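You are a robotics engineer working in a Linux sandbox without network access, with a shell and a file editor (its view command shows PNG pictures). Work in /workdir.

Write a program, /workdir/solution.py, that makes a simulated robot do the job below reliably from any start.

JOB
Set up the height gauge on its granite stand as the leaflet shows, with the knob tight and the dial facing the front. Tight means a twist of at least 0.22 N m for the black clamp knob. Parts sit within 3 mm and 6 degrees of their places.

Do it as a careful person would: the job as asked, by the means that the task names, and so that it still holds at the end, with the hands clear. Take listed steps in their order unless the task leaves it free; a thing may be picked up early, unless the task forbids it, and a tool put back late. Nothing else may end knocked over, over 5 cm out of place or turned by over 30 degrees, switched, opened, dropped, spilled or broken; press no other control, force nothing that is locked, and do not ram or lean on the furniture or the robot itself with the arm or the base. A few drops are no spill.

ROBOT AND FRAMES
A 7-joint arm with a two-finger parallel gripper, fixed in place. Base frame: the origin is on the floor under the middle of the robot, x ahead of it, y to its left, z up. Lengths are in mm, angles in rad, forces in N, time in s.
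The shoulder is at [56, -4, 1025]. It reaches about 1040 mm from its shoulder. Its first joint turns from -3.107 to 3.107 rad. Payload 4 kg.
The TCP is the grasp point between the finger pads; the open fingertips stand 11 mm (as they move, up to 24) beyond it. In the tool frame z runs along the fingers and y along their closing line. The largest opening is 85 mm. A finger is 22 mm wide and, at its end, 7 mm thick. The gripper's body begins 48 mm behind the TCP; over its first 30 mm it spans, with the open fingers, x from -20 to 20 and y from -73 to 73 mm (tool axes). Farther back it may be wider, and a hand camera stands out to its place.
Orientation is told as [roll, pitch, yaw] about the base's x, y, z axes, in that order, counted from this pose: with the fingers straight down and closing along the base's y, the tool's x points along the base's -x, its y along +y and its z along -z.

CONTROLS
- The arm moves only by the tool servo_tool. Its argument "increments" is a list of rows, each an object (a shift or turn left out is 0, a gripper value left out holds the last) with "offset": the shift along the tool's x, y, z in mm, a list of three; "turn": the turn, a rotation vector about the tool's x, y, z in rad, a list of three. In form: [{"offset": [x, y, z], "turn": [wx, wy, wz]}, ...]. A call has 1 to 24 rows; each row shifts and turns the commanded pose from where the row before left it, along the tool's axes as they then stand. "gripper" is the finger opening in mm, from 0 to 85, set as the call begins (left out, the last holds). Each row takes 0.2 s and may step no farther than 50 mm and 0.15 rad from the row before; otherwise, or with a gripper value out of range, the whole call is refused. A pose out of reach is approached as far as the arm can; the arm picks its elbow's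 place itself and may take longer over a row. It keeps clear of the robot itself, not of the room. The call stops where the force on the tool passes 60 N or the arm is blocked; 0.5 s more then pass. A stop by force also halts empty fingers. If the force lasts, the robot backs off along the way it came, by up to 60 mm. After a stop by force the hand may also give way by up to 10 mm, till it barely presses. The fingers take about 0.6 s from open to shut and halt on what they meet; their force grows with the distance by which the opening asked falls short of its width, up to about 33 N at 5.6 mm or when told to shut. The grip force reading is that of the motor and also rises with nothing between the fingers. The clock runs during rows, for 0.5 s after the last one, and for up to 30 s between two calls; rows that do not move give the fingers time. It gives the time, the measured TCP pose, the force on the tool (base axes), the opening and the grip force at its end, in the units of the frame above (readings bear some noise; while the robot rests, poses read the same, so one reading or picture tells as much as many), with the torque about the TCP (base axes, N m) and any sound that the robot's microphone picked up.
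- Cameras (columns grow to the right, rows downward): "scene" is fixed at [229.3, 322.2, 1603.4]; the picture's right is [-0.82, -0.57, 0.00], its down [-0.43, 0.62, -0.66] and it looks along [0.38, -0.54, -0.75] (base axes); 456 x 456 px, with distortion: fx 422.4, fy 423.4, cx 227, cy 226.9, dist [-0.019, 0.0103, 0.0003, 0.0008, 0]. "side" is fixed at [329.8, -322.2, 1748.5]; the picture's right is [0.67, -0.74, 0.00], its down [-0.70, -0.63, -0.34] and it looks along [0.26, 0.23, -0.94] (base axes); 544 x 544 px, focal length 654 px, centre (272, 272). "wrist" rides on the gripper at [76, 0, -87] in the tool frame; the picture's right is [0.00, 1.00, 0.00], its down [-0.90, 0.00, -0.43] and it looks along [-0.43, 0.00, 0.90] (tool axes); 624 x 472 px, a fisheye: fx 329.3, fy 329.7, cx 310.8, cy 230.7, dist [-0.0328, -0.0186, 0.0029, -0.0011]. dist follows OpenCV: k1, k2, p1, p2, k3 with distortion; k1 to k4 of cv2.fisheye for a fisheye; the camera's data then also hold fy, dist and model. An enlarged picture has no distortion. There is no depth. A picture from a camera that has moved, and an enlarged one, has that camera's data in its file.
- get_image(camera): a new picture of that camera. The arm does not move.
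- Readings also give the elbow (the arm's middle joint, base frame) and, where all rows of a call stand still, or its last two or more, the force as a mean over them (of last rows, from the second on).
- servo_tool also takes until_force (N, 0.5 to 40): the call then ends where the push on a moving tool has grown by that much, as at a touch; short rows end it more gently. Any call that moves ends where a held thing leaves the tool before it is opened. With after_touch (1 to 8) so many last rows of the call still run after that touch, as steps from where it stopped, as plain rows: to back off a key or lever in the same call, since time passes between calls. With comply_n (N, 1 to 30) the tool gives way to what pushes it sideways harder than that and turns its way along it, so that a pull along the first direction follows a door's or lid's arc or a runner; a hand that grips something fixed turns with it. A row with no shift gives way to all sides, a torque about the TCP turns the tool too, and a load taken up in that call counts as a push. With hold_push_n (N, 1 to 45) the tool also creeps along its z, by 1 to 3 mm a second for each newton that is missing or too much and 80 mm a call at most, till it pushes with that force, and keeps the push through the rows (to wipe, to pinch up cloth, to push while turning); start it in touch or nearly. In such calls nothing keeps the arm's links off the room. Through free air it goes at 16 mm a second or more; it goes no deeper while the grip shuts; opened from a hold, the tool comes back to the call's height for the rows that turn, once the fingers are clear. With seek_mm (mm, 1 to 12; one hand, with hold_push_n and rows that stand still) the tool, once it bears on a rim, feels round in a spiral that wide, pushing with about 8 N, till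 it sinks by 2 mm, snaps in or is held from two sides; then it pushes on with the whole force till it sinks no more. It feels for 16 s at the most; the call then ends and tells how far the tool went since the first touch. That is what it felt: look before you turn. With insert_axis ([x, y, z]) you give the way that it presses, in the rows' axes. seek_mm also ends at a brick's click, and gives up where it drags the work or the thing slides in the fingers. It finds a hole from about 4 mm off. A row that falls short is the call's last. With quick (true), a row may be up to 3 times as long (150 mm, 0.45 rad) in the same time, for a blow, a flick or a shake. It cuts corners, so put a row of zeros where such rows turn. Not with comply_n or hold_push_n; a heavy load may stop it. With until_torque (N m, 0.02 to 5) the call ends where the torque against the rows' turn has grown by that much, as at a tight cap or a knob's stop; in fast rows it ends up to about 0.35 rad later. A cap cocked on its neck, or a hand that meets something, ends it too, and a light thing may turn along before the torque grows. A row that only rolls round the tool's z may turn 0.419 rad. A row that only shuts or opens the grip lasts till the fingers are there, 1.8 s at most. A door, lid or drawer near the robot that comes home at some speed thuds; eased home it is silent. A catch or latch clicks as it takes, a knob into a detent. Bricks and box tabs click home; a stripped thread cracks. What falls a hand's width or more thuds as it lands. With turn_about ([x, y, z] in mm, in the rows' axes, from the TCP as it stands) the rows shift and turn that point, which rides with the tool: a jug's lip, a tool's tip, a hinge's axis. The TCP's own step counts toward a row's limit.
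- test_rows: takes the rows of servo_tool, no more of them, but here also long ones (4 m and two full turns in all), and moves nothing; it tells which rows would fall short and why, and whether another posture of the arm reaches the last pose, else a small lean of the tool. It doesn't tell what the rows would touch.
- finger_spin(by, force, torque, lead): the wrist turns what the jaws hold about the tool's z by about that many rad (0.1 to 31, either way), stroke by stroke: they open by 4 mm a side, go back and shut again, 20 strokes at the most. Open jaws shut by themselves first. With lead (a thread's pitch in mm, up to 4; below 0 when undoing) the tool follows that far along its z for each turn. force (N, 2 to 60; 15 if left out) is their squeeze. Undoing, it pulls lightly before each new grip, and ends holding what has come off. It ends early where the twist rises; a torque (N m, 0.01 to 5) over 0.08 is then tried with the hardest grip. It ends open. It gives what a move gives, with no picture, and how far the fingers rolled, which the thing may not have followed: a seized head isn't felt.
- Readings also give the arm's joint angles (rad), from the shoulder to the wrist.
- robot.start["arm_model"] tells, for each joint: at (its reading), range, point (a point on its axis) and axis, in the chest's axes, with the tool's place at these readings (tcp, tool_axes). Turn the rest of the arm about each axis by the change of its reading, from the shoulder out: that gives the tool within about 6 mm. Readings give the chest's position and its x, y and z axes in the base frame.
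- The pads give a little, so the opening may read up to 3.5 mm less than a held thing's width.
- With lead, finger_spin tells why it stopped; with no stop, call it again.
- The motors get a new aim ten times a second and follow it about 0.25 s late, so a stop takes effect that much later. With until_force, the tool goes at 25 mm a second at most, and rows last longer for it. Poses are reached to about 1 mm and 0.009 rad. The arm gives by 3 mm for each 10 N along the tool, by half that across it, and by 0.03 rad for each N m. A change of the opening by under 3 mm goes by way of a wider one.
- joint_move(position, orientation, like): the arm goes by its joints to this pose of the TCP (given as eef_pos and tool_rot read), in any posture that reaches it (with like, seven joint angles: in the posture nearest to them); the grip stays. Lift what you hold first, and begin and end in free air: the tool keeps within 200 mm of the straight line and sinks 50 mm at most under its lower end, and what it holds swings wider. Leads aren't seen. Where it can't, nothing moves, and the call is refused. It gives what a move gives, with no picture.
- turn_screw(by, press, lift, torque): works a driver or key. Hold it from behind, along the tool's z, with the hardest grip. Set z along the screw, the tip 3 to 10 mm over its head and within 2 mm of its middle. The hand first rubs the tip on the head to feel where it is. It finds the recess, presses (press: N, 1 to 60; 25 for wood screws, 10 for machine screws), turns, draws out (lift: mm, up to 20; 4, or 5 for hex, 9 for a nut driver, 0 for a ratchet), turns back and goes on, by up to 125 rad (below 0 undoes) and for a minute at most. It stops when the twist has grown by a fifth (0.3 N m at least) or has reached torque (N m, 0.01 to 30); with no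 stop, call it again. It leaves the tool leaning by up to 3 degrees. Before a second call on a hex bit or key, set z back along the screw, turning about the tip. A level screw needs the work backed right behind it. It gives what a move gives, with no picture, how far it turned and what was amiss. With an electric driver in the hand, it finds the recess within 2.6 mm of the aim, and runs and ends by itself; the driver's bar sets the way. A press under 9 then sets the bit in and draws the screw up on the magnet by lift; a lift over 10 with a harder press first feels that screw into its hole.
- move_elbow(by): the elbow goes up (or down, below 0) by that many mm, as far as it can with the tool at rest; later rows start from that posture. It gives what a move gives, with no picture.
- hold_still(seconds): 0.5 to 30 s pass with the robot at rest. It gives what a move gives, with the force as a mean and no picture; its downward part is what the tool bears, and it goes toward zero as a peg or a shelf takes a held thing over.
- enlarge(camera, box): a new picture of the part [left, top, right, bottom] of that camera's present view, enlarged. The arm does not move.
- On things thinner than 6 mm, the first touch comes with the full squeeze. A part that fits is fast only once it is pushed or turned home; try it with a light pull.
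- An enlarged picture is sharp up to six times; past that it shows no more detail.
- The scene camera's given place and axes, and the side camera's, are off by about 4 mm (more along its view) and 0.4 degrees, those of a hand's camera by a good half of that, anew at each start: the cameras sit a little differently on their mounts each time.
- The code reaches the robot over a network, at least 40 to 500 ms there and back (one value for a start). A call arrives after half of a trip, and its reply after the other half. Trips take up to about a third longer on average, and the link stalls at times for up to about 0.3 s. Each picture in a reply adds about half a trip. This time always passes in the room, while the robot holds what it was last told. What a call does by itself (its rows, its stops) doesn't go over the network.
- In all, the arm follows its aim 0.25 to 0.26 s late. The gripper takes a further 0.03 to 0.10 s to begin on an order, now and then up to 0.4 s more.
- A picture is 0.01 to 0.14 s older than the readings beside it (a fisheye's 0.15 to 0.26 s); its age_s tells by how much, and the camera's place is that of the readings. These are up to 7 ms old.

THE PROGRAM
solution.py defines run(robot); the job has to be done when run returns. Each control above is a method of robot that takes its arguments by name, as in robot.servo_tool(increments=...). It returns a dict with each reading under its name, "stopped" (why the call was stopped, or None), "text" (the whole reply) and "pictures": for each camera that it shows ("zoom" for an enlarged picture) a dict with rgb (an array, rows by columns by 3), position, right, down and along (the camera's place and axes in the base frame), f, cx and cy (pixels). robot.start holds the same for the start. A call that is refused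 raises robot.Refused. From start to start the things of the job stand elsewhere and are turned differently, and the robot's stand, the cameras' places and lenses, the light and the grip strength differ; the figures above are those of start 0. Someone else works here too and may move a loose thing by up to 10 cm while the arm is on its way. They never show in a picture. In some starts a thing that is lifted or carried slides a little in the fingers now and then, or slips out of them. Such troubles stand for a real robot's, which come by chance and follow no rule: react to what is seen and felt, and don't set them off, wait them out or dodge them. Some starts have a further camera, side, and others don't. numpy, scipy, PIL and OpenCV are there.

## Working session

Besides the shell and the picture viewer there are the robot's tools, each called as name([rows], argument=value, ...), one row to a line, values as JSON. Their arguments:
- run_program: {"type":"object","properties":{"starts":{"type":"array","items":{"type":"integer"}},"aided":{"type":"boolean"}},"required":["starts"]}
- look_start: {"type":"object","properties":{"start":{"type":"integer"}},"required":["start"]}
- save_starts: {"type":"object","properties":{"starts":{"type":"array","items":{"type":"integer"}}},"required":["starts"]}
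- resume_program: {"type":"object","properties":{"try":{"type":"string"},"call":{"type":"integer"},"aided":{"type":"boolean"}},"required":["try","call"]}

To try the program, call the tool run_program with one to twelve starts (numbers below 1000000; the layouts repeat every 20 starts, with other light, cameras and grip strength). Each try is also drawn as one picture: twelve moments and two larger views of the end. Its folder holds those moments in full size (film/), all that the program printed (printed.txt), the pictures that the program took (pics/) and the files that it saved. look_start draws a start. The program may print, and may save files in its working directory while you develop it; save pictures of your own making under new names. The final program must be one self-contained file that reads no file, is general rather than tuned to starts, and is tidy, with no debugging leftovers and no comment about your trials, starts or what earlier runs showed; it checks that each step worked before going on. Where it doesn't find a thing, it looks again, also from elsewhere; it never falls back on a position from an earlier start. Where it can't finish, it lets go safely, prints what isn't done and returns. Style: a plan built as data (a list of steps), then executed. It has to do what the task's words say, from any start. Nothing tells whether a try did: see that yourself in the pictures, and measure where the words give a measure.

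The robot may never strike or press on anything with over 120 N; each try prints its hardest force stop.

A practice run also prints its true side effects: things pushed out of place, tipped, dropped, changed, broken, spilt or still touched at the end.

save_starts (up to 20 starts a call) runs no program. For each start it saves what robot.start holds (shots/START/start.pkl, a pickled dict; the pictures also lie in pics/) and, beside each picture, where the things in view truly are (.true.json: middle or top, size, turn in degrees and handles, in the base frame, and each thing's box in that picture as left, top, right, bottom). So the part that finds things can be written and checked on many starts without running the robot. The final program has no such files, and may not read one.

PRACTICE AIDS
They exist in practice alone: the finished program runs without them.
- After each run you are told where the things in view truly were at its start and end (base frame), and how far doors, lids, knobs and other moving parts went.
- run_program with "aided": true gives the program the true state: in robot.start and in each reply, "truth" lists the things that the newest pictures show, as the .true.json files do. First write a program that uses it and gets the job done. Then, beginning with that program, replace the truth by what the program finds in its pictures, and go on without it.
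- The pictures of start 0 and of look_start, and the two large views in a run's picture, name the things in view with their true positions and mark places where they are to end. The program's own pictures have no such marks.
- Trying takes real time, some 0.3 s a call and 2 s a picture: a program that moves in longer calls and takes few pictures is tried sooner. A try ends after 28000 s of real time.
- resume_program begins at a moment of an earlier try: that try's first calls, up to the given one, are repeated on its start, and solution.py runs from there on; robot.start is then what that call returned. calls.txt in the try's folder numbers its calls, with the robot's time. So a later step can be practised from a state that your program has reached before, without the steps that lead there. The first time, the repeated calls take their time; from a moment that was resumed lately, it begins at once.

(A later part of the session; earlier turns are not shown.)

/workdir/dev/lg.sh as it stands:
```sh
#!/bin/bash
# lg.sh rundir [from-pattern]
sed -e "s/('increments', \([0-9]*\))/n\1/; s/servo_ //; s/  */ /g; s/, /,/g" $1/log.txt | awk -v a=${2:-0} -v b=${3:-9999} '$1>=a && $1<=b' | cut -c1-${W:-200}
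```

```bash
cd /workdir; cat src/f_job.py
```

```text
# ---------------------------------------------------------------- finding things

BENCH_HEIGHT = 740  # a first guess; it is measured at the stand
LOOKOUTS = [hand_pose(np.array([x, y, z, 0, -lean, PI + yaw])) for x, y, z, lean, yaw in (
    (440, 0, 1090, 0.44, 0), (440, -220, 1090, 0.44, 0), (440, 220, 1090, 0.44, 0),
    (620, -200, 1070, 0.44, -0.3), (620, 150, 1070, 0.44, 0.3), (360, -120, 1070, 0.1, 0), (360, 180, 1070, 0.1, 0))]
STAND_VIEWS = [(380, 0, 0.45), (280, 1.6, 0.3), (240, 0, 0), (240, 0, 0.6), (280, -1.6, 0.3)]  # distance, roll, lean
GOOD_SHARE = 0.55  # of a thing's edges that a picture has to show

Seat = namedtuple("Seat", "pose entry rest")  # on the stand; the heights over it where the part enters and stops
SEATS = {ANVIL: Seat(SOCKET @ shift(z=28), 10, 0), SLEEVE: Seat(COLUMN @ shift(z=38), 131, 0),
         ARM: Seat(COLUMN @ shift(z=146), 23, 0), KNOB: Seat(COLUMN @ shift(z=170), 12, 7.7),
         DIAL: Seat(SOCKET @ shift(z=201.5), 40, 0)}


class Finder:
    """Keeps the poses of the things up to date.  fitted has those of the parts on the stand, in its frame."""

    def __init__(self, hand, camera):
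        self.hand, self.camera, self.bench = hand, camera, hand.bench
        self.poses, self.fitted, self.view = self.bench.poses, {}, None

    def seat_of(self, part):
        seat = self.poses[STAND] @ SEATS[part].pose
        if part is DIAL:
            seat[:2, 3] = (self.poses[ARM] @ DIAL_HOLE)[:2, 3]
        return seat

    def shape(self, thing):
        return STAND.carrying(self.fitted.items()) if thing is STAND else thing

    def record(self, thing, pose):
        self.poses[thing] = pose
        if thing is STAND:
            self.poses.update({part: pose @ seat for part, seat in self.fitted.items()})
        elif thing in self.fitted:
            self.fitted[thing] = inverse(self.poses[STAND]) @ pose

    def lose(self, thing):
        for lost in [thing, *self.fitted] if thing is STAND else [thing]:
            self.bench.lose(lost)

    def overview(self, lookout):
        self.hand.travel(lookout)
        overview = Overview(self.camera.whole(), self.bench.height)
        self.bench.add_mat(overview)
        return overview

    def guesses(self, thing, overview, least, on_stand=False):
        """Poses at which the colours of an overview fit the thing, the best first."""
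        spots = [(spot, self.bench.height) for spot in overview.spots(thing, self.bench.solids(thing))]
        if thing is DIAL and HOLDER in self.poses:
            spots.append((place(self.poses[HOLDER], UP * 65), self.bench.height))
        if on_stand:
            tops = place(self.poses[STAND], np.array(list(itertools.product((-48, 0, 48), (-42, 0, 42), [38]))))
            spots += [(top + UP * 10, top[2]) for top in tops]
        ranked = [match_colours(self.shape(thing), overview.view, spot, floor, coarse=2)[0] for spot, floor in spots]
        return [pose for colour_fit, pose, _ in sorted(ranked, key=lambda entry: -entry[0])
                if colour_fit > least and overview.view.shows(place(pose, thing.skin)).mean() > 0.6]

    def identify(self, thing, guess, views, floors):
        fit = recognise(views, self.shape(thing), thing.centre(guess), floors, self.bench.solids(thing))
        if fit.share > (0.45 if thing is HOLDER else GOOD_SHARE):
            self.record(thing, fit.pose)
            return True
        return False

    def spot(self, thing, overview):
        """Tries the likeliest places of an overview for the thing, each in a close-up."""
        return any(self.identify(thing, guess, [self.camera.close_up(place(guess, thing.skin), 35)],
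                                 [self.bench.height]) for guess in self.guesses(thing, overview, 0.62)[:2])

    def examine(self, part, guess):
        """Looks from two sides for a part that may lie anyhow near a guess."""
        views = []
        self.poses[part] = guess
        try:
            for _ in range(2):
                self.hand.travel(self.camera.viewpoint(part, guess, 200 + 1.6 * part.radius, unlike=views))
                views.append(self.camera.close_up(place(guess, part.skin), 35))
        finally:
            del self.poses[part]
        return self.identify(part, guess, views, self.bench.floors(views[0].eye, part.centre(guess)))

    def measure(self, thing, play=None):
        """Fits a thing anew from where the hand is; tells whether it is still there."""
        pose, others = self.poses[thing], self.bench.solids(thing)
        self.view = self.camera.close_up(place(pose, thing.skin), 12)
        fit = refit([self.view], thing, pose, others, play or (ON_FLOOR if thing is STAND else LOOSE))
        flat = thing.alike(thing.laid(fit.pose, self.bench.height), fit.pose)
        if thing is not STAND and apart(flat, fit.pose)[0] < 8:
            flat = polish([self.view], thing, flat, frame(thing.centre(flat)), ON_FLOOR, others)
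            fit = flat if flat.share > 0.9 * fit.share else fit
        if fit.share > GOOD_SHARE:
            self.record(thing, thing.alike(fit.pose, pose))
        return fit.share > GOOD_SHARE

    def confirm(self, thing):
        """Goes near and measures the thing."""
        self.hand.travel(self.camera.viewpoint(thing, self.poses[thing], 150 + 1.6 * thing.radius))
        return self.measure(thing)

    def find(self, thing):
        """Makes sure of a thing's pose; searches for it where it is gone."""
        if thing in self.poses:
            pose = self.poses[thing]
            if pose[2, 2] > 0.998 and self.confirm(thing):
                return
            self.lose(thing)
            if thing is not STAND and self.examine(thing, pose):
                return
        self.search(thing)

    def search(self, thing):
        """Looks where the thing was seen last, then from one lookout after another."""
        lookouts, tried, last = LOOKOUTS, [], self.bench.last_seen.get(thing)
        self.hand.rise(LOOKOUTS[-1][2, 3])
        if last is not None:
            if thing is not STAND and self.has_dropped_in(thing, last):
                return
            lookouts = [self.camera.lookout(last, LOOKOUTS[0][2, 3])] + lookouts
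        for lookout in lookouts:
            overview = self.overview(lookout)
            if thing is STAND:
                if self.spot(STAND, overview):
                    return
                continue
            if thing is DIAL:
                self.spot(HOLDER, overview)
            guesses = [guess for guess in self.guesses(thing, overview, 0.55, on_stand=True)
                       if all(np.linalg.norm(thing.centre(guess) - other) > 20 for other in tried)]
            for guess in guesses[:2]:
                if self.examine(thing, guess):
                    return
                tried.append(thing.centre(guess))
        raise Trouble(f"the {thing.name} is not found")

    def has_dropped_in(self, part, last):
        """Whether a part that was last seen near its seat sits there."""
        pose = raised(self.seat_of(part), SEATS[part].rest)
        if np.linalg.norm((part.centre(pose) - last)[:2]) < 120:
            self.poses[part] = pose
            if self.confirm(part):
                return True
            del self.poses[part]
        return False

    def survey(self):
        """Looks the whole bench over."""
        missing = [STAND, HOLDER, TILE, ARM, SLEEVE, ANVIL, KNOB, DIAL]
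        for count, lookout in enumerate(LOOKOUTS):
            if count >= 3 and set(missing) <= {HOLDER, TILE}:
                return
            overview = self.overview(lookout)
            for ends in overview.boards * (count < 3):
                self.bench.add_board(*ends)
            missing = [thing for thing in missing if not self.spot(thing, overview)]

    def calibrate(self):
        """Finds how the camera sits on the hand from several views of the stand."""
        lens, views, poses = self.camera.lens, [], []
        if STAND not in self.poses:
            self.search(STAND)
        for distance, roll, lean in STAND_VIEWS:
            self.hand.travel(self.camera.viewpoint(STAND, self.poses[STAND], distance, roll, lean))
            if not self.measure(STAND, (20, 20, 10, 0.02, 0.02, 0.5)):
                self.lose(STAND)
                raise Trouble("the stand is not where it was")
            views.append(self.view)
            poses.append(inverse(self.view.pose) @ self.poses[STAND])

        def misfit(x):
            stand = frame(x[6:9]) @ turn(UP * x[9])
            errors = [inverse(stand) @ view.given @ twist(x[:6]) @ pose for view, pose in zip(views, poses)]
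            return np.r_[x[:3] / 20, x[3:6] * 10, np.ravel([[e[:3, 3], rotation_vector(e) * 50] for e in errors])]

        stand = self.poses[STAND]
        x = least_squares(misfit, np.r_[np.zeros(6), stand[:3, 3], np.arctan2(stand[1, 0], stand[0, 0])]).x
        lens.mount, stand, others = twist(x[:6]), frame(x[6:9]) @ turn(UP * x[9]), self.bench.solids(STAND)
        stand = fit_edges(views, STAND, stand, stand, (20, 20, 5, 0.001, 0.001, 0.5), others,
                          (1.5, 1, 1, 0.7, 0.6, 0.6), mount_play=[2] * 3 + [0.005] * 3)
        if min(edge_quality([view], STAND, stand, others)[0] for view in views) < GOOD_SHARE:
            lens.mount = HERE
            raise Trouble("the views of the stand disagree")
        self.poses[STAND], self.bench.height = stand, stand[2, 3]

    def measure_load(self):
        """Fits the held part, which may have slid or tipped between the pads."""
        hand, part = self.hand, self.hand.load
        points = place(hand.pose @ hand.load_pose, part.skin)
        views = [self.camera.close_up(np.vstack([points, points + 20 * hand.pose[:3, 2]]), 12, past_load=False)]
        tool = self.camera.hand_at(views[0])
        pose, axes = tool @ hand.load_pose, tool @ shift(z=fingertip(hand.opening) - 10)
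        slid = explore(views, part, frame(13 * tool[:3, 2]) @ pose, axes, (12, 0, 23, 0, 0.4, 0), 1.2, count=3)
        poses = [explore(views, part, rough, axes, (3, 0, 3, 0, 0.1, 0), 0.6, count=1)[0] for rough in [pose] + slid]
        fit = best_of(polish(views, part, near, axes, IN_HAND) for near in [pose] + poses)
        if fit.share > 0.5:
            hand.load_pose = inverse(tool) @ fit.pose


# ---------------------------------------------------------------- the job

HOME = hand_pose(np.array([440, 0, 1120, 0, 0, PI]))
CLEAR_HEIGHT, HOVER = 1000, 30
PITCH, CATCH, TIGHT = 1.25, 6, 0.32  # the knob's thread, the turn that starts it, and its twist in N m
HEADINGS = np.arange(12) * PI / 6
ATTEMPTS, MOVES = 6, 6


class Job:
    def __init__(self, robot):
        self.mishaps = Trouble, robot.Refused, ValueError, LookupError
        self.bench = Bench(BENCH_HEIGHT)
        self.hand = Hand(robot, self.bench)
        self.finder = Finder(self.hand, Camera(robot, self.hand))
        self.poses = self.bench.poses

    # ---- where the parts go

    def is_seated(self, part, headroom=0):
        error = inverse(self.finder.seat_of(part)) @ self.poses[part]
        offset = error[:3, 3] - UP * np.clip(error[2, 3], 0, headroom)
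        tilt = np.linalg.norm(swing(UP, error[:3, 2]))
        yaw = 0 if part.is_round else abs(np.arctan2(error[1, 0], error[0, 0]))
        return np.linalg.norm(offset) < 2.5 and tilt < 0.075 and yaw < 0.06

    def seat_station(self, part, heading=0.0):
        pose = raised(self.finder.seat_of(part), SEATS[part].rest) @ turn(UP * heading)
        return Station(self.hand, part, pose, ON_AXIS if part is KNOB else ANYHOW, heading)

    def spare_stations(self, part):
        """Places where a part can be left, to be taken in another grip."""
        stations, rests = [], {ARM: ARM.rests[:1], DIAL: DIAL.rests[1:3]}.get(part, part.rests)
        for spot in self.bench.free_spots(self.hand.reach, 2, part):
            for rest, count in rests:
                for heading in HEADINGS[:count]:
                    pose = frame(spot) @ turn(UP * heading) @ frame(-part.centre(rest) * [1, 1, 0]) @ rest
                    stations.append(Station(self.hand, part, pose))
                    if part is ARM:  # set down on an edge, it tips flat
                        stations.append(Station(self.hand, ARM, ARM.on(pose @ turn(Y * -0.75), spot[2]), ASLANT))
                        stations[-1].afterwards = stations[-2]
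        return stations

    def plan_move(self, part):
        def other_stations():
            headings = HEADINGS[1:] if part is DIAL else []
            return self.spare_stations(part) + [self.seat_station(part, heading) for heading in headings]

        starts = [Station(self.hand, part, part.tidied(self.poses[part]) @ twin) for twin in part.twins]
        return first_move(starts, self.seat_station(part), other_stations)

    # ---- handling the parts

    def grip(self, part, hold, play=LOOSE):
        hand, reach = self.hand, self.hand.reach
        hand.set_opening(hold.width + FINGER_ROOM)
        hand.travel(reach.within(backed(self.poses[part] @ hold.pose, APPROACH), 5))
        if not self.finder.measure(part, play):
            raise Trouble(f"the {part.name} is not where it was")
        grip = self.poses[part] @ hold.pose
        near = reach.within(backed(grip, APPROACH - 15), 5)
        hand.follow(hand.line_to(hand.aim, near))
        hand.settle(near, tolerance=1.5)
        if not hand.slide(grip[:3, 3] - near[:3, 3], 6):
            raise Trouble(f"the fingers met something on the way to the {part.name}")
        hand.settle(grip, tolerance=0.8)
        hand.set_opening(0)
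        if not -4.5 < hand.opening - hold.width < 2:
            raise Trouble(f"the fingers missed the {part.name}")

    def pick(self, part, move):
        self.poses[part] = move.start.pose
        self.grip(part, move.hold)
        self.bench.lose(part)
        self.hand.take(part, move.hold)
        self.lift()
        self.finder.measure_load()

    def lift(self):
        """Draws the held part up till it is free, or lets go where it sticks."""
        hand, part = self.hand, self.hand.load
        if not hand.slide(UP * self.bench.way_out(part, hand.pose @ hand.load_pose), 15):
            self.release()
            raise Trouble(f"the {part.name} sticks")

    def hover(self, station):
        """Carries the held part to above a station, if its grip allows; gives the hand's pose there."""
        hand = self.hand
        _, put = station.rate(hand.hold())
        if put is None:
            return None
        hand.load_pose = inverse(put)
        hand.travel(hand.reach.within(raised(station.pose @ put, station.lift + HOVER), 8))
        self.finder.measure_load()
        return station.pose @ put

    def insert(self, part, heading):
        """Brings the held part into its seat; tells whether it went in."""
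        finder, is_confirmed = self.finder, False
        for _ in range(5):
            station = self.seat_station(part, heading)
            planned = self.hover(station)
            if planned is None:
                break
            if not (finder.measure(STAND) or is_confirmed):
                finder.find(STAND)
                is_confirmed = True
                continue
            if part is DIAL:
                finder.measure(ARM, ON_FLOOR)
            seat = raised(finder.seat_of(part), SEATS[part].rest) @ turn(UP * heading)
            distance, angle = apart(planned, seat @ inverse(self.hand.load_pose))
            if distance < 5 and angle < 0.07 and len(station.grips(self.hand.hold())[0]):
                if self.lower(part, seat, station.lift):
                    return True
                self.lift()
                is_confirmed = False
        return False

    def lower(self, part, seat, lift):
        """Lowers the held part till it bears on its seat, feeling for the hole where it meets the rim."""
        hand = self.hand
        goal, tip = seat @ inverse(hand.load_pose), place(hand.load_pose, UP * part.skin[:, 2].min())
        above = hand.reach.within(raised(goal, lift + HOVER), 8)
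        near = raised(goal, SEATS[part].entry - SEATS[part].rest + 2.5)
        hand.settle(above, tip, 1.5)
        if not hand.slide(near[:3, 3] - above[:3, 3], 6):
            return False
        hand.settle(near, tip)
        for _ in range(3):
            if hand.slide(UP * -8, 6, step=1) and hand.slide(UP * (min(goal[2, 3] - hand.pose[2, 3], 0) - 5), 6):
                return False
            if hand.pose[2, 3] > goal[2, 3] + 2.5:
                hand.feel(4, 10)
            if abs(hand.pose[2, 3] - goal[2, 3]) < 2.5:
                return True
        return False

    def put_down(self, wished=None):
        """Sets the held part on the mat: at a wished station, or else at the easiest one."""
        hand, part = self.hand, self.hand.load
        if not (wished and wished.rate(hand.hold())[0] < np.inf):
            wished = min(self.spare_stations(part), key=lambda station: station.rate(hand.hold())[0])
        if self.hover(wished) is not None:
            hand.follow(hand.line_to(hand.aim, raised(wished.pose @ inverse(hand.load_pose), wished.lift + 5)))
        self.let_go()

    def let_go(self):
        """Lowers the held part till it touches, and opens the fingers."""
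        hand, part = self.hand, self.hand.load
        height = place(hand.pose @ hand.load_pose, part.skin)[:, 2].min() - self.bench.height
        hand.slide(UP * -(height + 8), 3, step=1.5)
        self.release()

    def release(self):
        hand = self.hand
        if hand.load:
            self.poses[hand.load], hand.load = hand.pose @ hand.load_pose, None
        hand.set_opening(hand.opening + FINGER_ROOM)
        hand.follow(hand.line_to(hand.aim, backed(hand.aim, APPROACH)))

    def spin_knob(self, angle):
        """Turns the knob on its thread; tells whether that made it tight."""
        height = self.hand.pose[2, 3]
        stop = self.hand.spin(angle, TIGHT, PITCH)
        self.poses[KNOB] = raised(self.poses[KNOB], self.hand.pose[2, 3] - height)
        return "twist" in (stop or "")

    # ---- the steps of the plan

    def start(self):
        self.hand.straighten(HOME)
        self.hand.set_opening(85)
        self.finder.survey()

    def measure_stand(self):
        self.finder.calibrate()

    def find_missing(self):
        for part in SEATS:
            if part not in self.poses:
                self.finder.search(part)

    def fit(self, part):
        """Moves a part, in as many grips as it takes, till it is seen in its seat."""
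        finder = self.finder
        for _ in range(MOVES):
            if STAND not in self.poses:
                finder.search(STAND)
            finder.find(part)
            if self.is_seated(part, SEATS[part].rest):
                if part is not KNOB:
                    finder.fitted[part] = SEATS[part].pose
                return
            move = self.plan_move(part)
            self.pick(part, move)
            if move.end.heading is None:
                self.put_down(move.end)
            elif self.insert(part, move.end.heading):
                self.leave_in_seat(part)
            else:
                self.put_down()
        raise Trouble(f"the {part.name} does not come to sit right")

    def leave_in_seat(self, part):
        if part is KNOB:
            self.poses[KNOB] = self.hand.pose @ self.hand.load_pose
            self.spin_knob(CATCH)
        self.release()
        if not self.finder.measure(STAND):
            self.bench.lose(part)
            self.finder.find(STAND)

    def tighten(self):
        """Starts the knob on its thread, takes it anew on the axis, and turns it till the twist rises."""
        self.fit(KNOB)
        self.poses[KNOB] = frame(self.poses[KNOB][:3, 3])
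        station = Station(self.hand, KNOB, self.poses[KNOB], ON_AXIS)
        self.grip(KNOB, first_move([station], station, list).hold, ON_FLOOR)
        lowest = self.finder.seat_of(KNOB)[2, 3] - 2.5
        tight = any(self.spin_knob(31) for _ in range(8) if self.poses[KNOB][2, 3] > lowest)
        self.release()
        self.finder.find(KNOB)
        if not (tight and self.is_seated(KNOB)):
            raise Trouble("the knob does not draw tight")
        self.finder.fitted[KNOB] = SEATS[KNOB].pose
        self.finder.find(STAND)
        self.finder.measure(ARM, ON_FLOOR)

    def withdraw(self):
        self.hand.travel(HOME)

    # ---- carrying out the plan

    def recover(self):
        """After trouble: sets down what is held, and gets the hand clear."""
        hand = self.hand
        stages = [(lambda: hand.load, self.lift), (lambda: hand.load, self.put_down), (lambda: hand.load, self.let_go),
                  (lambda: hand.room(hand.pose) < 20 or hand.opening < 15, self.release),
                  (lambda: True, lambda: hand.rise(CLEAR_HEIGHT)), (hand.is_twisted, lambda: hand.straighten(HOME))]
        for is_needed, stage in stages:
            hand.aim = hand.pose
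            with contextlib.suppress(*self.mishaps):
                if is_needed():
                    stage()

    def attempt(self, name, action, arguments):
        for _ in range(ATTEMPTS):
            try:
                action(self, *arguments)
                return True
            except self.mishaps as mishap:
                print(f"{name}: {mishap}")
                self.recover()
        return False


PLAN = [
    ("look the bench over", Job.start, ()),
    ("measure the stand", Job.measure_stand, ()),
    ("find all the parts", Job.find_missing, ()),
    ("put the anvil into the socket", Job.fit, (ANVIL,)),
    ("put the sleeve over the column", Job.fit, (SLEEVE,)),
    ("put the arm onto the column", Job.fit, (ARM,)),
    ("screw the knob on tight", Job.tighten, ()),
    ("put the dial gauge into the arm, facing the front", Job.fit, (DIAL,)),
    ("take the hand away", Job.withdraw, ()),
]


def run(robot):
    job = Job(robot)
    for index, step in enumerate(PLAN):
        if not job.attempt(*step):
            print("Not done: " + "; ".join(name for name, _, _ in PLAN[index:]))
            return
    print("The height gauge is set up.")
```

```bash
cd /workdir; cat dev/debug.py dev/lib.py dev/sum.sh dev/L.sh; ls dev; ls runs | tail -30
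```

```text
# ======== DEBUG WRAPPER (not part of the final program)
import time as _time, pickle as _pickle, traceback as _tb
from PIL import Image as _Image
np.set_printoptions(suppress=True, linewidth=200, precision=2)
_log = open('log.txt', 'w'); _S = dict(T={}, clock=0, n=0, pics=0, job=None, faults=[])
_N = {STAND:'granite gauge stand',ANVIL:'round anvil',ARM:'blue gauge arm',KNOB:'black clamp knob',DIAL:'dial gauge',SLEEVE:'brass height sleeve',HOLDER:'gauge holder',TILE:'anvil holder'}
_NN = {k.name: v for k, v in _N.items()}
def _L(*a): _print('%3d %6.1f' % (_S['n'], _S['clock']), *a, file=_log, flush=True)
_print = print
def print(*a, **k):
    _print(*a, **k); _L('PRINT', *a)
def _desc(th, pose):
    if pose is None: return 'None'
    s = '%s yaw %.1f tilt %.1f' % (th.centre(pose), np.degrees(np.arctan2(pose[1,0], pose[0,0])), np.degrees(np.arccos(np.clip(pose[2,2], -1, 1))))
    t = _S['T'].get(_NN[th.name])
    if t: s += ' | true %s %s %s' % (t['centre'], t['yaw'], t['tilt'])
    return s
class _Robot:
    def __init__(s, r): s._r = r; s.start = r.start; s.Refused = r.Refused; s._take(r.start)
    def _take(s, r):
        if r.get('truth'): _S['T'].update({t['name']: t for t in r['truth']})
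        _S['clock'] = r.get('clock', _S['clock'])
    def __getattr__(s, name):
        f = getattr(s._r, name)
        def g(**k):
            r = f(**k); _S['n'] += 1; s._take(r)
            if name not in ('enlarge', 'get_image', 'hold_still') and 'eef_pos' in r:
                kk = {a: (len(b) if a == 'increments' else b) for a, b in k.items()}
                _L('   .', name[:6], *kk.items(), 'p', r['eef_pos'], 'F', r['contact_force'], 'T', r['wrist_torque'], 'w', r['gripper_width'], 'STOP' if r['stopped'] else '')
                x = {a: b for a, b in r.items() if a not in ('pictures','truth','text','eef_pos','tool_rot','contact_force','wrist_torque','joint angles','elbow','chest position','chest axes','clock','stopped','gripper_width','grasp_force','mean force') and not a.startswith(('joints allow', 'stopped in'))}
                if x or (r['stopped'] and 'as was asked' not in r['stopped']): _L('   TEXT', x, (r['stopped'] or '')[:90])
            return r
        return g
def _draw(views, thing, pose, others, tag):
    ims = []
    for view in views:
        im = np.array(view.picture['rgb']).copy()
        if pose is not None:
            pts, n, g, seen = edge_gaps(view, thing, pose, 1.2, others)
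            for p, ok in zip(view.project(pts), seen & (np.abs(g) < .45)): cv2.circle(im, (int(p[0]*16), int(p[1]*16)), 18, (0,255,0) if ok else (255,0,0), -1, cv2.LINE_AA, 4)
        ims.append(cv2.resize(im, (600, 600), interpolation=cv2.INTER_AREA))
    im = np.hstack(ims); name = 'f%03d_%s_%s' % (_S['n'], thing.name.split()[-1], tag)
    cv2.putText(im, name, (5, 20), 0, .7, (255, 255, 0), 2)
    _Image.fromarray(im).save(name + '.jpg', quality=85)
    if _S.get('dump') or tag == 'exa':
        S = lambda ss: [(s.pose, s.half, s.is_round) for s in ss]
        _pickle.dump(dict(pictures=[v.picture for v in views], mount=views[0].lens.mount, mat=views[0].lens.mat, hands=[S(v.hand) for v in views], others=S(others), pose=pose, thing=thing.name, handpose=_S['job'].hand.pose, T=dict(_S['T']), args=_S.get('args')), open(name + '.pkl', 'wb'))
_recognise = recognise
def recognise(views, thing, spot, floors, others):
    t = _time.process_time(); fit = _recognise(views, thing, spot, floors, others); _S['args'] = spot, floors
    _L('recognise', thing.name, len(views), 'share %.2f merit %.2f' % (fit.share, fit.merit), _desc(thing, fit.pose), 'cpu %.1f' % (_time.process_time() - t)); _draw(views, thing, fit.pose, others, 'rec' if len(views) < 2 else 'exa')
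    return fit
def _wrap(cls, name, after=None):
    f = getattr(cls, name)
    def g(self, *a, **k):
        t = _time.process_time()
        _L('>>', name, *[x.name if isinstance(x, Thing) else x for x in a if isinstance(x, (Thing, int, float))])
        try: r = f(self, *a, **k)
        except Exception as e:
            if not getattr(e, '_seen', 0): _L('!!', name, repr(e) if isinstance(e, Trouble) else 'Error ' + _tb.format_exc()[-900:]); e._seen = 1
            raise
        if after: _L('<<', name, after(self, a, r), 'cpu %.1f' % (_time.process_time() - t))
        return r
    g.__name__ = name
    setattr(cls, name, g)
def _six(p): return '%s %s' % (p[:3, 3], np.degrees(rotation_vector(p)))
_measure = Finder.measure
def _dmeasure(self, thing, *a, **k):
    ok = _measure(self, thing, *a, **k); pose = self.poses[thing]; others = self.bench.solids(thing)
    _L('fit' if ok else 'FIT FAILED', thing.name, '%.2f n %d' % edge_quality([self.view], thing, pose, others), _desc(thing, pose)); _draw([self.view], thing, pose, others, 'fit')
    return ok
Finder.measure = _dmeasure
_close = Camera.close_up
def _dclose(self, *a, **k): _S['view'] = _close(self, *a, **k); return _S['view']
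Camera.close_up = _dclose
_ml = Finder.measure_load
def _measure_load(self):
    h = self.hand; b = h.load_pose; _ml(self); v = _S['view']; pose = self.camera.hand_at(v) @ h.load_pose
    _L('load' if h.load_pose is not b else 'LOAD FIT FAILED', '%.2f n %d' % edge_quality([v], h.load, pose), 'change', place(h.load_pose, h.load.middle) - place(b, h.load.middle), np.degrees(rotation_vector(h.load_pose @ inverse(b))), _desc(h.load, pose)); _draw([v], h.load, pose, (), 'load')
Finder.measure_load = _measure_load
_wrap(Finder, 'calibrate', lambda s, a, r: 'mount %s bench %.2f %s' % (_six(s.camera.lens.mount), s.bench.height, _desc(STAND, s.poses[STAND])))
_wrap(Job, 'plan_move', lambda s, a, r: 'cost %.2f w %d pick %s %s to %s %s' % (r.cost, r.hold.width, s.hand.reach.coordinates(r.start.pose @ r.hold.pose), np.array(s.hand.reach.posture(r.start.pose @ r.hold.pose)), r.end.heading, _desc(a[0], r.end.pose).split('|')[0]))
_settle = Hand.settle
def _dsettle(self, goal, *a, **k):
    n = _S['n']; pt = a[0] if a else UP * 0; e0 = place(self.pose, pt) - place(goal, pt); r = _settle(self, goal, *a, **k)
    _L('settled in', _S['n'] - n, 'from', e0, 'to', place(self.pose, pt) - place(goal, pt), np.degrees(rotation_vector(self.pose @ inverse(goal))), 'aim off', self.aim[:3, 3] - self.pose[:3, 3])
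    return r
Hand.settle = _dsettle
for _n in ('grip', 'pick', 'insert', 'release', 'tighten', 'put_down', 'recover', 'let_go', 'hover', 'lift', 'fit', 'start', 'withdraw'): _wrap(Job, _n)
_wrap(Job, 'lower', lambda s, a, r: r)
for _n in ('search', 'find', 'examine', 'has_dropped_in', 'survey'): _wrap(Finder, _n)
_wrap(Hand, 'straighten'); _wrap(Hand, 'feel')
PLAN = [(a, getattr(Job, b.__name__), *c) for a, b, *c in PLAN]
_init = Job.__init__
def _dinit(self, robot): _S['job'] = self; _init(self, robot)
Job.__init__ = _dinit
_run = run
def run(robot):
    try: _run(_Robot(robot))
    except Exception:
        _L(_tb.format_exc()); _print(_tb.format_exc()[-600:])
    j = _S['job']; T = _S['T']
    if T.get(_N[STAND]):
        st = frame(T[_N[STAND]]['centre']) @ turn(UP * np.radians(T[_N[STAND]]['yaw'])) @ shift(z=-91); out = []
        for th in SEATS:
            t = T.get(_N[th])
            if t: out.append('%s %s t%d%s' % (th.name.split()[-1][:5], np.round(place(inverse(st), np.array(t['centre'])) - th.centre(SEATS[th].pose)).astype(int).tolist(), t['tilt'], '' if th.is_round else ' y%d' % np.degrees(wrap(np.radians(t['yaw'] - T[_N[STAND]]['yaw'])))))
        _L('TRUE', *out)
    for th in (ANVIL, SLEEVE, ARM, KNOB, DIAL):
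        try: _L('END', th.name, _six(inverse(j.finder.seat_of(th)) @ j.poses[th]))
        except KeyError: pass
    _L('cpu', _time.process_time())
import pickle,sys,time,glob
exec(''.join(open(f'/workdir/src/{n}.py').read() for n in ('a_geometry','b_things','c_vision','d_motion','e_grips','f_job')))
from PIL import Image
np.set_printoptions(suppress=True,linewidth=200,precision=2)
TH={t.name:t for t in (STAND,ANVIL,ARM,KNOB,DIAL,SLEEVE,HOLDER,TILE)}
def load(f,lens=None):
    d=pickle.load(open(f,'rb'))
    if lens is None: lens=Lens(); lens.mount=d['mount']; lens.mat=d['mat']
    if 'pictures' not in d: d['pictures'],d['hands']=[d['picture']],[d['hand']]
    d['views']=[View(p,lens,[Solid(*s) for s in h]) for p,h in zip(d['pictures'],d['hands'])]; d['view']=d['views'][0]; d['others']=[Solid(*s) for s in d['others']]; d['thing']=TH[d['thing']]
    return d
def six(p): return '%s %s'%(p[:3,3],1000*rotation_vector(p))
def draw(view,thing,pose,others=(),im=None):
    im=np.array(view.picture['rgb']).copy() if im is None else im
    pts,n,g,seen=edge_gaps(view,thing,pose,1.2,others)
    for p,ok in zip(view.project(pts),seen&(np.abs(g)<.45)): cv2.circle(im,(int(p[0]*16),int(p[1]*16)),18,(0,255,0) if ok else (255,0,0),-1,cv2.LINE_AA,4)
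    return im
def show(ims,cols=3,w=500,name='a'):
    ims=[cv2.resize(i,(w,w),interpolation=cv2.INTER_AREA) for i in ims]
    while len(ims)%cols: ims.append(ims[0]*0)
    Image.fromarray(np.vstack([np.hstack(ims[i:i+cols]) for i in range(0,len(ims),cols)])).save(f'/workdir/pics/{name}.png')
#!/bin/bash
# sum.sh NNN : one summary per start
for d in /workdir/runs/$1_start*; do echo "== $(basename $d) $(tail -1 $d/log.txt | tr -s ' ')"; grep -a "PRINT\|TRUE\|Error\|FAILED\|>> feel\|>> put_down\|lower False" $d/log.txt | grep -av "TEXT\|is set up" | tr -s ' ' | cut -c1-${W:-150}; done
#!/bin/bash
W=${W:-210} /workdir/dev/lg.sh /workdir/runs/$1 $2 $3 | sed "s/('until_force',/(uf/; s/('gripper',/(g/"
L.sh
base0.py
base1.py
bundle.py
cols.pkl
debug.py
gather_parts.py
hand14.pkl
lg.sh
lib.py
m1.py
m2.py
m3.py
meas.py
mont.py
plan.py
s1.py
sum.sh
t1.py
t10.py
t11.py
t12.py
t2.py
t3.py
t4.py
t5.py
t6.py
t7.py
t8.py
t9.py
v1.py
v2.py
007_start20
007_start21
007_start22
007_start23
007_start24
007_start25
007_start26
007_start27
007_start28
007_start29
007_start32
008_start25
009_start25
010_start25
011_start25
012_start25
013_start21
013_start27
014_start21
014_start27
015_start21
015_start27
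016_start21
017_start40
017_start42
017_start43
017_start44
017_start45
018_start40
018_start52
```

```bash
cd /workdir; ls runs/018_start52 | head -30; ls runs/018_start52 | wc -l; ls runs/018_start52/*exa.pkl; grep -an ">> fit\|>> lower\|<< lower\|>> feel\|PRINT\|>> tighten" runs/018_start52/log.txt | tr -s ' ' | cut -c1-120 | head -80
```

```text
calls.txt
f007_stand_rec.jpg
f008_holder_rec.jpg
f009_holder_rec.jpg
f010_arm_rec.jpg
f011_sleeve_rec.jpg
f012_anvil_rec.jpg
f013_knob_rec.jpg
f014_gauge_rec.jpg
f023_stand_fit.jpg
f026_stand_fit.jpg
f032_stand_rec.jpg
f035_stand_fit.jpg
f038_stand_fit.jpg
f041_stand_fit.jpg
f044_stand_fit.jpg
f047_stand_fit.jpg
f050_anvil_fit.jpg
f054_anvil_fit.jpg
f060_anvil_load.jpg
f065_anvil_load.jpg
f066_stand_fit.jpg
f069_anvil_load.jpg
f070_stand_fit.jpg
f079_stand_fit.jpg
f084_anvil_fit.jpg
f087_sleeve_fit.jpg
f091_sleeve_fit.jpg
f097_sleeve_load.jpg
f1002_gauge_exa.jpg
212
runs/018_start52/f1002_gauge_exa.pkl
runs/018_start52/f124_sleeve_exa.pkl
runs/018_start52/f648_gauge_exa.pkl
runs/018_start52/f678_gauge_exa.pkl
runs/018_start52/f701_gauge_exa.pkl
runs/018_start52/f722_gauge_exa.pkl
runs/018_start52/f755_gauge_exa.pkl
runs/018_start52/f840_gauge_exa.pkl
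runs/018_start52/f939_gauge_exa.pkl
runs/018_start52/f970_gauge_exa.pkl
24: 26 51.4 PRINT measure the stand: the stand is not where it was
43: 47 90.6 >> fit round anvil
73: 70 128.6 >> lower round anvil 18
80: 74 136.0 >> feel 4 10
83: 75 141.2 << lower True cpu 0.0
93: 84 156.1 >> fit brass sleeve
118:102 189.2 >> lower brass sleeve 152
128:109 202.2 >> feel 4 10
131:110 211.1 << lower True cpu 0.0
168:142 275.0 >> lower brass sleeve 152
180:151 293.1 << lower True cpu 0.0
213:177 347.6 >> lower brass sleeve 152
219:180 359.9 >> feel 4 10
222:181 367.3 << lower True cpu 0.0
253:205 417.7 >> lower brass sleeve 152
260:209 431.2 << lower True cpu 0.0
293:235 485.0 >> lower brass sleeve 152
301:240 499.6 << lower True cpu 0.0
332:264 550.0 >> lower brass sleeve 152
338:267 562.6 << lower True cpu 0.0
344:271 567.0 PRINT put the sleeve over the column: the brass sleeve does not come to sit right
350:274 571.8 >> fit brass sleeve
378:295 613.7 >> lower brass sleeve 152
386:300 628.1 << lower True cpu 0.0
417:324 679.7 >> lower brass sleeve 152
426:330 695.1 << lower True cpu 0.0
458:355 746.6 >> lower brass sleeve 152
468:362 762.8 << lower True cpu 0.0
500:387 815.4 >> lower brass sleeve 152
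506:390 828.0 << lower True cpu 0.0
536:413 871.8 >> lower brass sleeve 152
548:422 889.8 << lower True cpu 0.0
579:446 938.4 >> lower brass sleeve 152
585:449 949.0 >> feel 4 10
588:450 963.3 << lower True cpu 0.0
594:454 967.6 PRINT put the sleeve over the column: the brass sleeve does not come to sit right
600:457 972.5 >> fit brass sleeve
624:474 1007.2 >> lower brass sleeve 152
635:482 1023.9 >> feel 4 10
638:483 1041.8 << lower True cpu 0.0
672:510 1098.1 >> lower brass sleeve 152
680:515 1112.5 << lower True cpu 0.0
711:539 1162.7 >> lower brass sleeve 152
717:542 1175.4 << lower True cpu 0.0
725:549 1184.1 >> fit blue arm
758:575 1232.8 >> lower blue arm 44
768:582 1244.9 << lower True cpu 0.0
777:590 1257.9 >> tighten
778:590 1257.9 >> fit black knob
805:610 1289.4 >> lower black knob 12
811:613 1296.2 >> feel 4 10
814:614 1303.6 << lower True cpu 0.0
850:642 1529.3 >> fit dial gauge
881:664 1572.7 PRINT put the dial gauge into the arm, facing the front: the dial gauge slipped out of the fingers
887:667 1577.8 >> fit dial gauge
915:687 1636.7 PRINT put the dial gauge into the arm, facing the front: the dial gauge slipped out of the fingers
921:690 1642.4 >> fit dial gauge
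949:712 1706.2 PRINT put the dial gauge into the arm, facing the front: the fingers missed the dial gauge
955:715 1712.3 >> fit dial gauge
1036:783 1878.9 >> lower dial gauge 48
1044:788 1887.3 >> feel 4 10
1048:790 1906.1 >> feel 4 10
1052:792 1925.0 >> feel 4 10
1055:793 1934.4 << lower False cpu 0.1
1063:799 1939.8 >> lower dial gauge 48
1071:804 1948.3 >> feel 4 10
1075:806 1967.3 >> feel 4 10
1079:808 1975.7 >> feel 4 10
1082:809 1987.1 << lower False cpu 0.1
1091:816 1994.6 >> lower dial gauge 48
1104:826 2007.6 >> feel 4 10
1108:828 2020.3 >> feel 4 10
1111:829 2025.4 << lower True cpu 0.0
1149:861 2107.0 >> lower dial gauge 48
1162:871 2122.3 << lower False cpu 0.0
1170:877 2128.7 >> lower dial gauge 48
1177:881 2138.8 << lower False cpu 0.0
1185:887 2145.2 >> lower dial gauge 48
1192:891 2155.0 << lower False cpu 0.0
1201:898 2163.1 >> lower dial gauge 48
```

```bash
cd /workdir; cat dev/lg.sh; cat dev/plan.py; cat dev/t12.py; cat runs/018_start52/calls.txt | head -5
```

```text
#!/bin/bash
# lg.sh rundir [from-pattern]
sed -e "s/('increments', \([0-9]*\))/n\1/; s/servo_ //; s/  */ /g; s/, /,/g" $1/log.txt | awk -v a=${2:-0} -v b=${3:-9999} '$1>=a && $1<=b' | cut -c1-${W:-200}
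exec(open('/workdir/dev/lib.py').read())
import json
NAMES={STAND:'granite gauge stand',ANVIL:'round anvil',ARM:'blue gauge arm',KNOB:'black clamp knob',DIAL:'dial gauge',SLEEVE:'brass height sleeve',HOLDER:'gauge holder',TILE:'anvil holder'}
class Fake:
    class Refused(Exception): pass
    def __init__(s,n): s.start=pickle.load(open(f'/workdir/shots/{n}/start.pkl','rb'))
def truth(s):
    T={}
    for f in glob.glob(f'/workdir/shots/{s}/pics/*.true.json'):
        d=json.load(open(f))
        for t in (d if isinstance(d,list) else d.get('things',d)): T[t['name']]=t
    return T
def make(n):
    job=Job(Fake(n)); T=truth(n); b=job.bench
    for th,name in NAMES.items():
        t=T.get(name)
        if not t: continue
        R=turn(UP*np.radians(t['yaw']))
        if t['tilt']>45: R=R@turn(X*PI/2)
        p=frame(np.array(t['centre'])-th.centre(R))@R
        b.poses[th]=p if th is DIAL else th.on(p,740)
    if HOLDER not in b.poses and n!=12: b.poses[HOLDER]=frame(b.poses[DIAL][:3,3]*[1,1,0]+UP*740)
    t=T.get('leaflet') or dict(centre=[b.poses[STAND][0,3]+290,b.poses[STAND][1,3],0])
    cands=[t for t in T.values() if 'leaflet' in t['name']]
    x,y=t['centre'][:2]; x=max(x-60,max(p[0,3] for p in b.poses.values())+60)
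    b.add_board(np.array([x,y-210,740.]),np.array([x,y+210,740.]))
    b.grid=plane_grid(np.array([600.0,0,740]),X,Y,660,3.0)[:,90:-90]
    c=b.poses[STAND][:3,3]
    b.mat=(np.abs(b.grid[...,1]-c[1])<300)&(b.grid[...,0]>c[0]-250)&(b.grid[...,0]<x)
    job.hand.opening=85; b.poses.setdefault(ARM, frame(c+[0,200,0]))
    return job
def chain(job,part):
    out=[]; t=time.time()
    try:
        for _ in range(6):
            m=job.plan_move(part); g=m.start.pose@m.hold.pose; put=m.end.effort(next(i for i,h in enumerate(holds_of(part)) if h.cost==m.hold.cost and h.width==m.hold.width and m.start.efforts.get(i,(0,None))[1] is m.hold.pose))[1]; e=m.end.pose@put
            out.append('[c%.0f w%d l%d>%d %s]'%(m.cost,m.hold.width,np.degrees(np.arccos(-g[2,2].clip(-1,1))),np.degrees(np.arccos(-e[2,2].clip(-1,1))),'t%d'%np.degrees(np.arccos(m.end.pose[2,2].clip(-1,1))) if m.end.heading is None else 'seat%d'%np.degrees(m.end.heading)))
            job.poses[part]=m.end.afterwards.pose
            if m.end.heading==0: break
    except Trouble as e: out.append('FAIL')
    job.poses[part]=job.finder.seat_of(part)
    return part.name.split()[-1][:4]+''.join(out)+('%.0fs'%(time.time()-t) if time.time()-t>2 else '')
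if __name__=='__main__':
    for n in range(20):
        job=make(n); print(n,*[chain(job,p) for p in SEATS if p in job.poses])
__name__='x'
exec(open('/workdir/dev/plan.py').read())
rng=np.random.default_rng(int(sys.argv[1]))
for n in rng.choice(20,int(sys.argv[2]),replace=False):
    job=make(n); out=[]
    for part in SEATS:
        if part not in job.poses: job.poses[part]=job.finder.seat_of(part); continue
        for k,(rest,_) in enumerate(part.rests):
            if k==0 or (part is DIAL and k>3): continue
            for _ in range(200):
                c=job.poses[STAND][:3,3]+np.r_[rng.uniform(-180,60),rng.uniform(-250,250),0]
                pose=frame(c)@turn(UP*rng.uniform(0,7))@rest
                if job.bench.room(place(raised(pose,41),part.skin),part)>39 and job.bench.room(place(raised(pose,12),part.skin),part)>11.9: break
            job.poses[part]=pose; out.append('%d:'%k+chain(job,part))
    print(n,*out,flush=True)
1 1.4 s servo_tool
2 10.4 s joint_move
3 11.7 s servo_tool
4 14.0 s servo_tool
5 15.2 s hold_still
```

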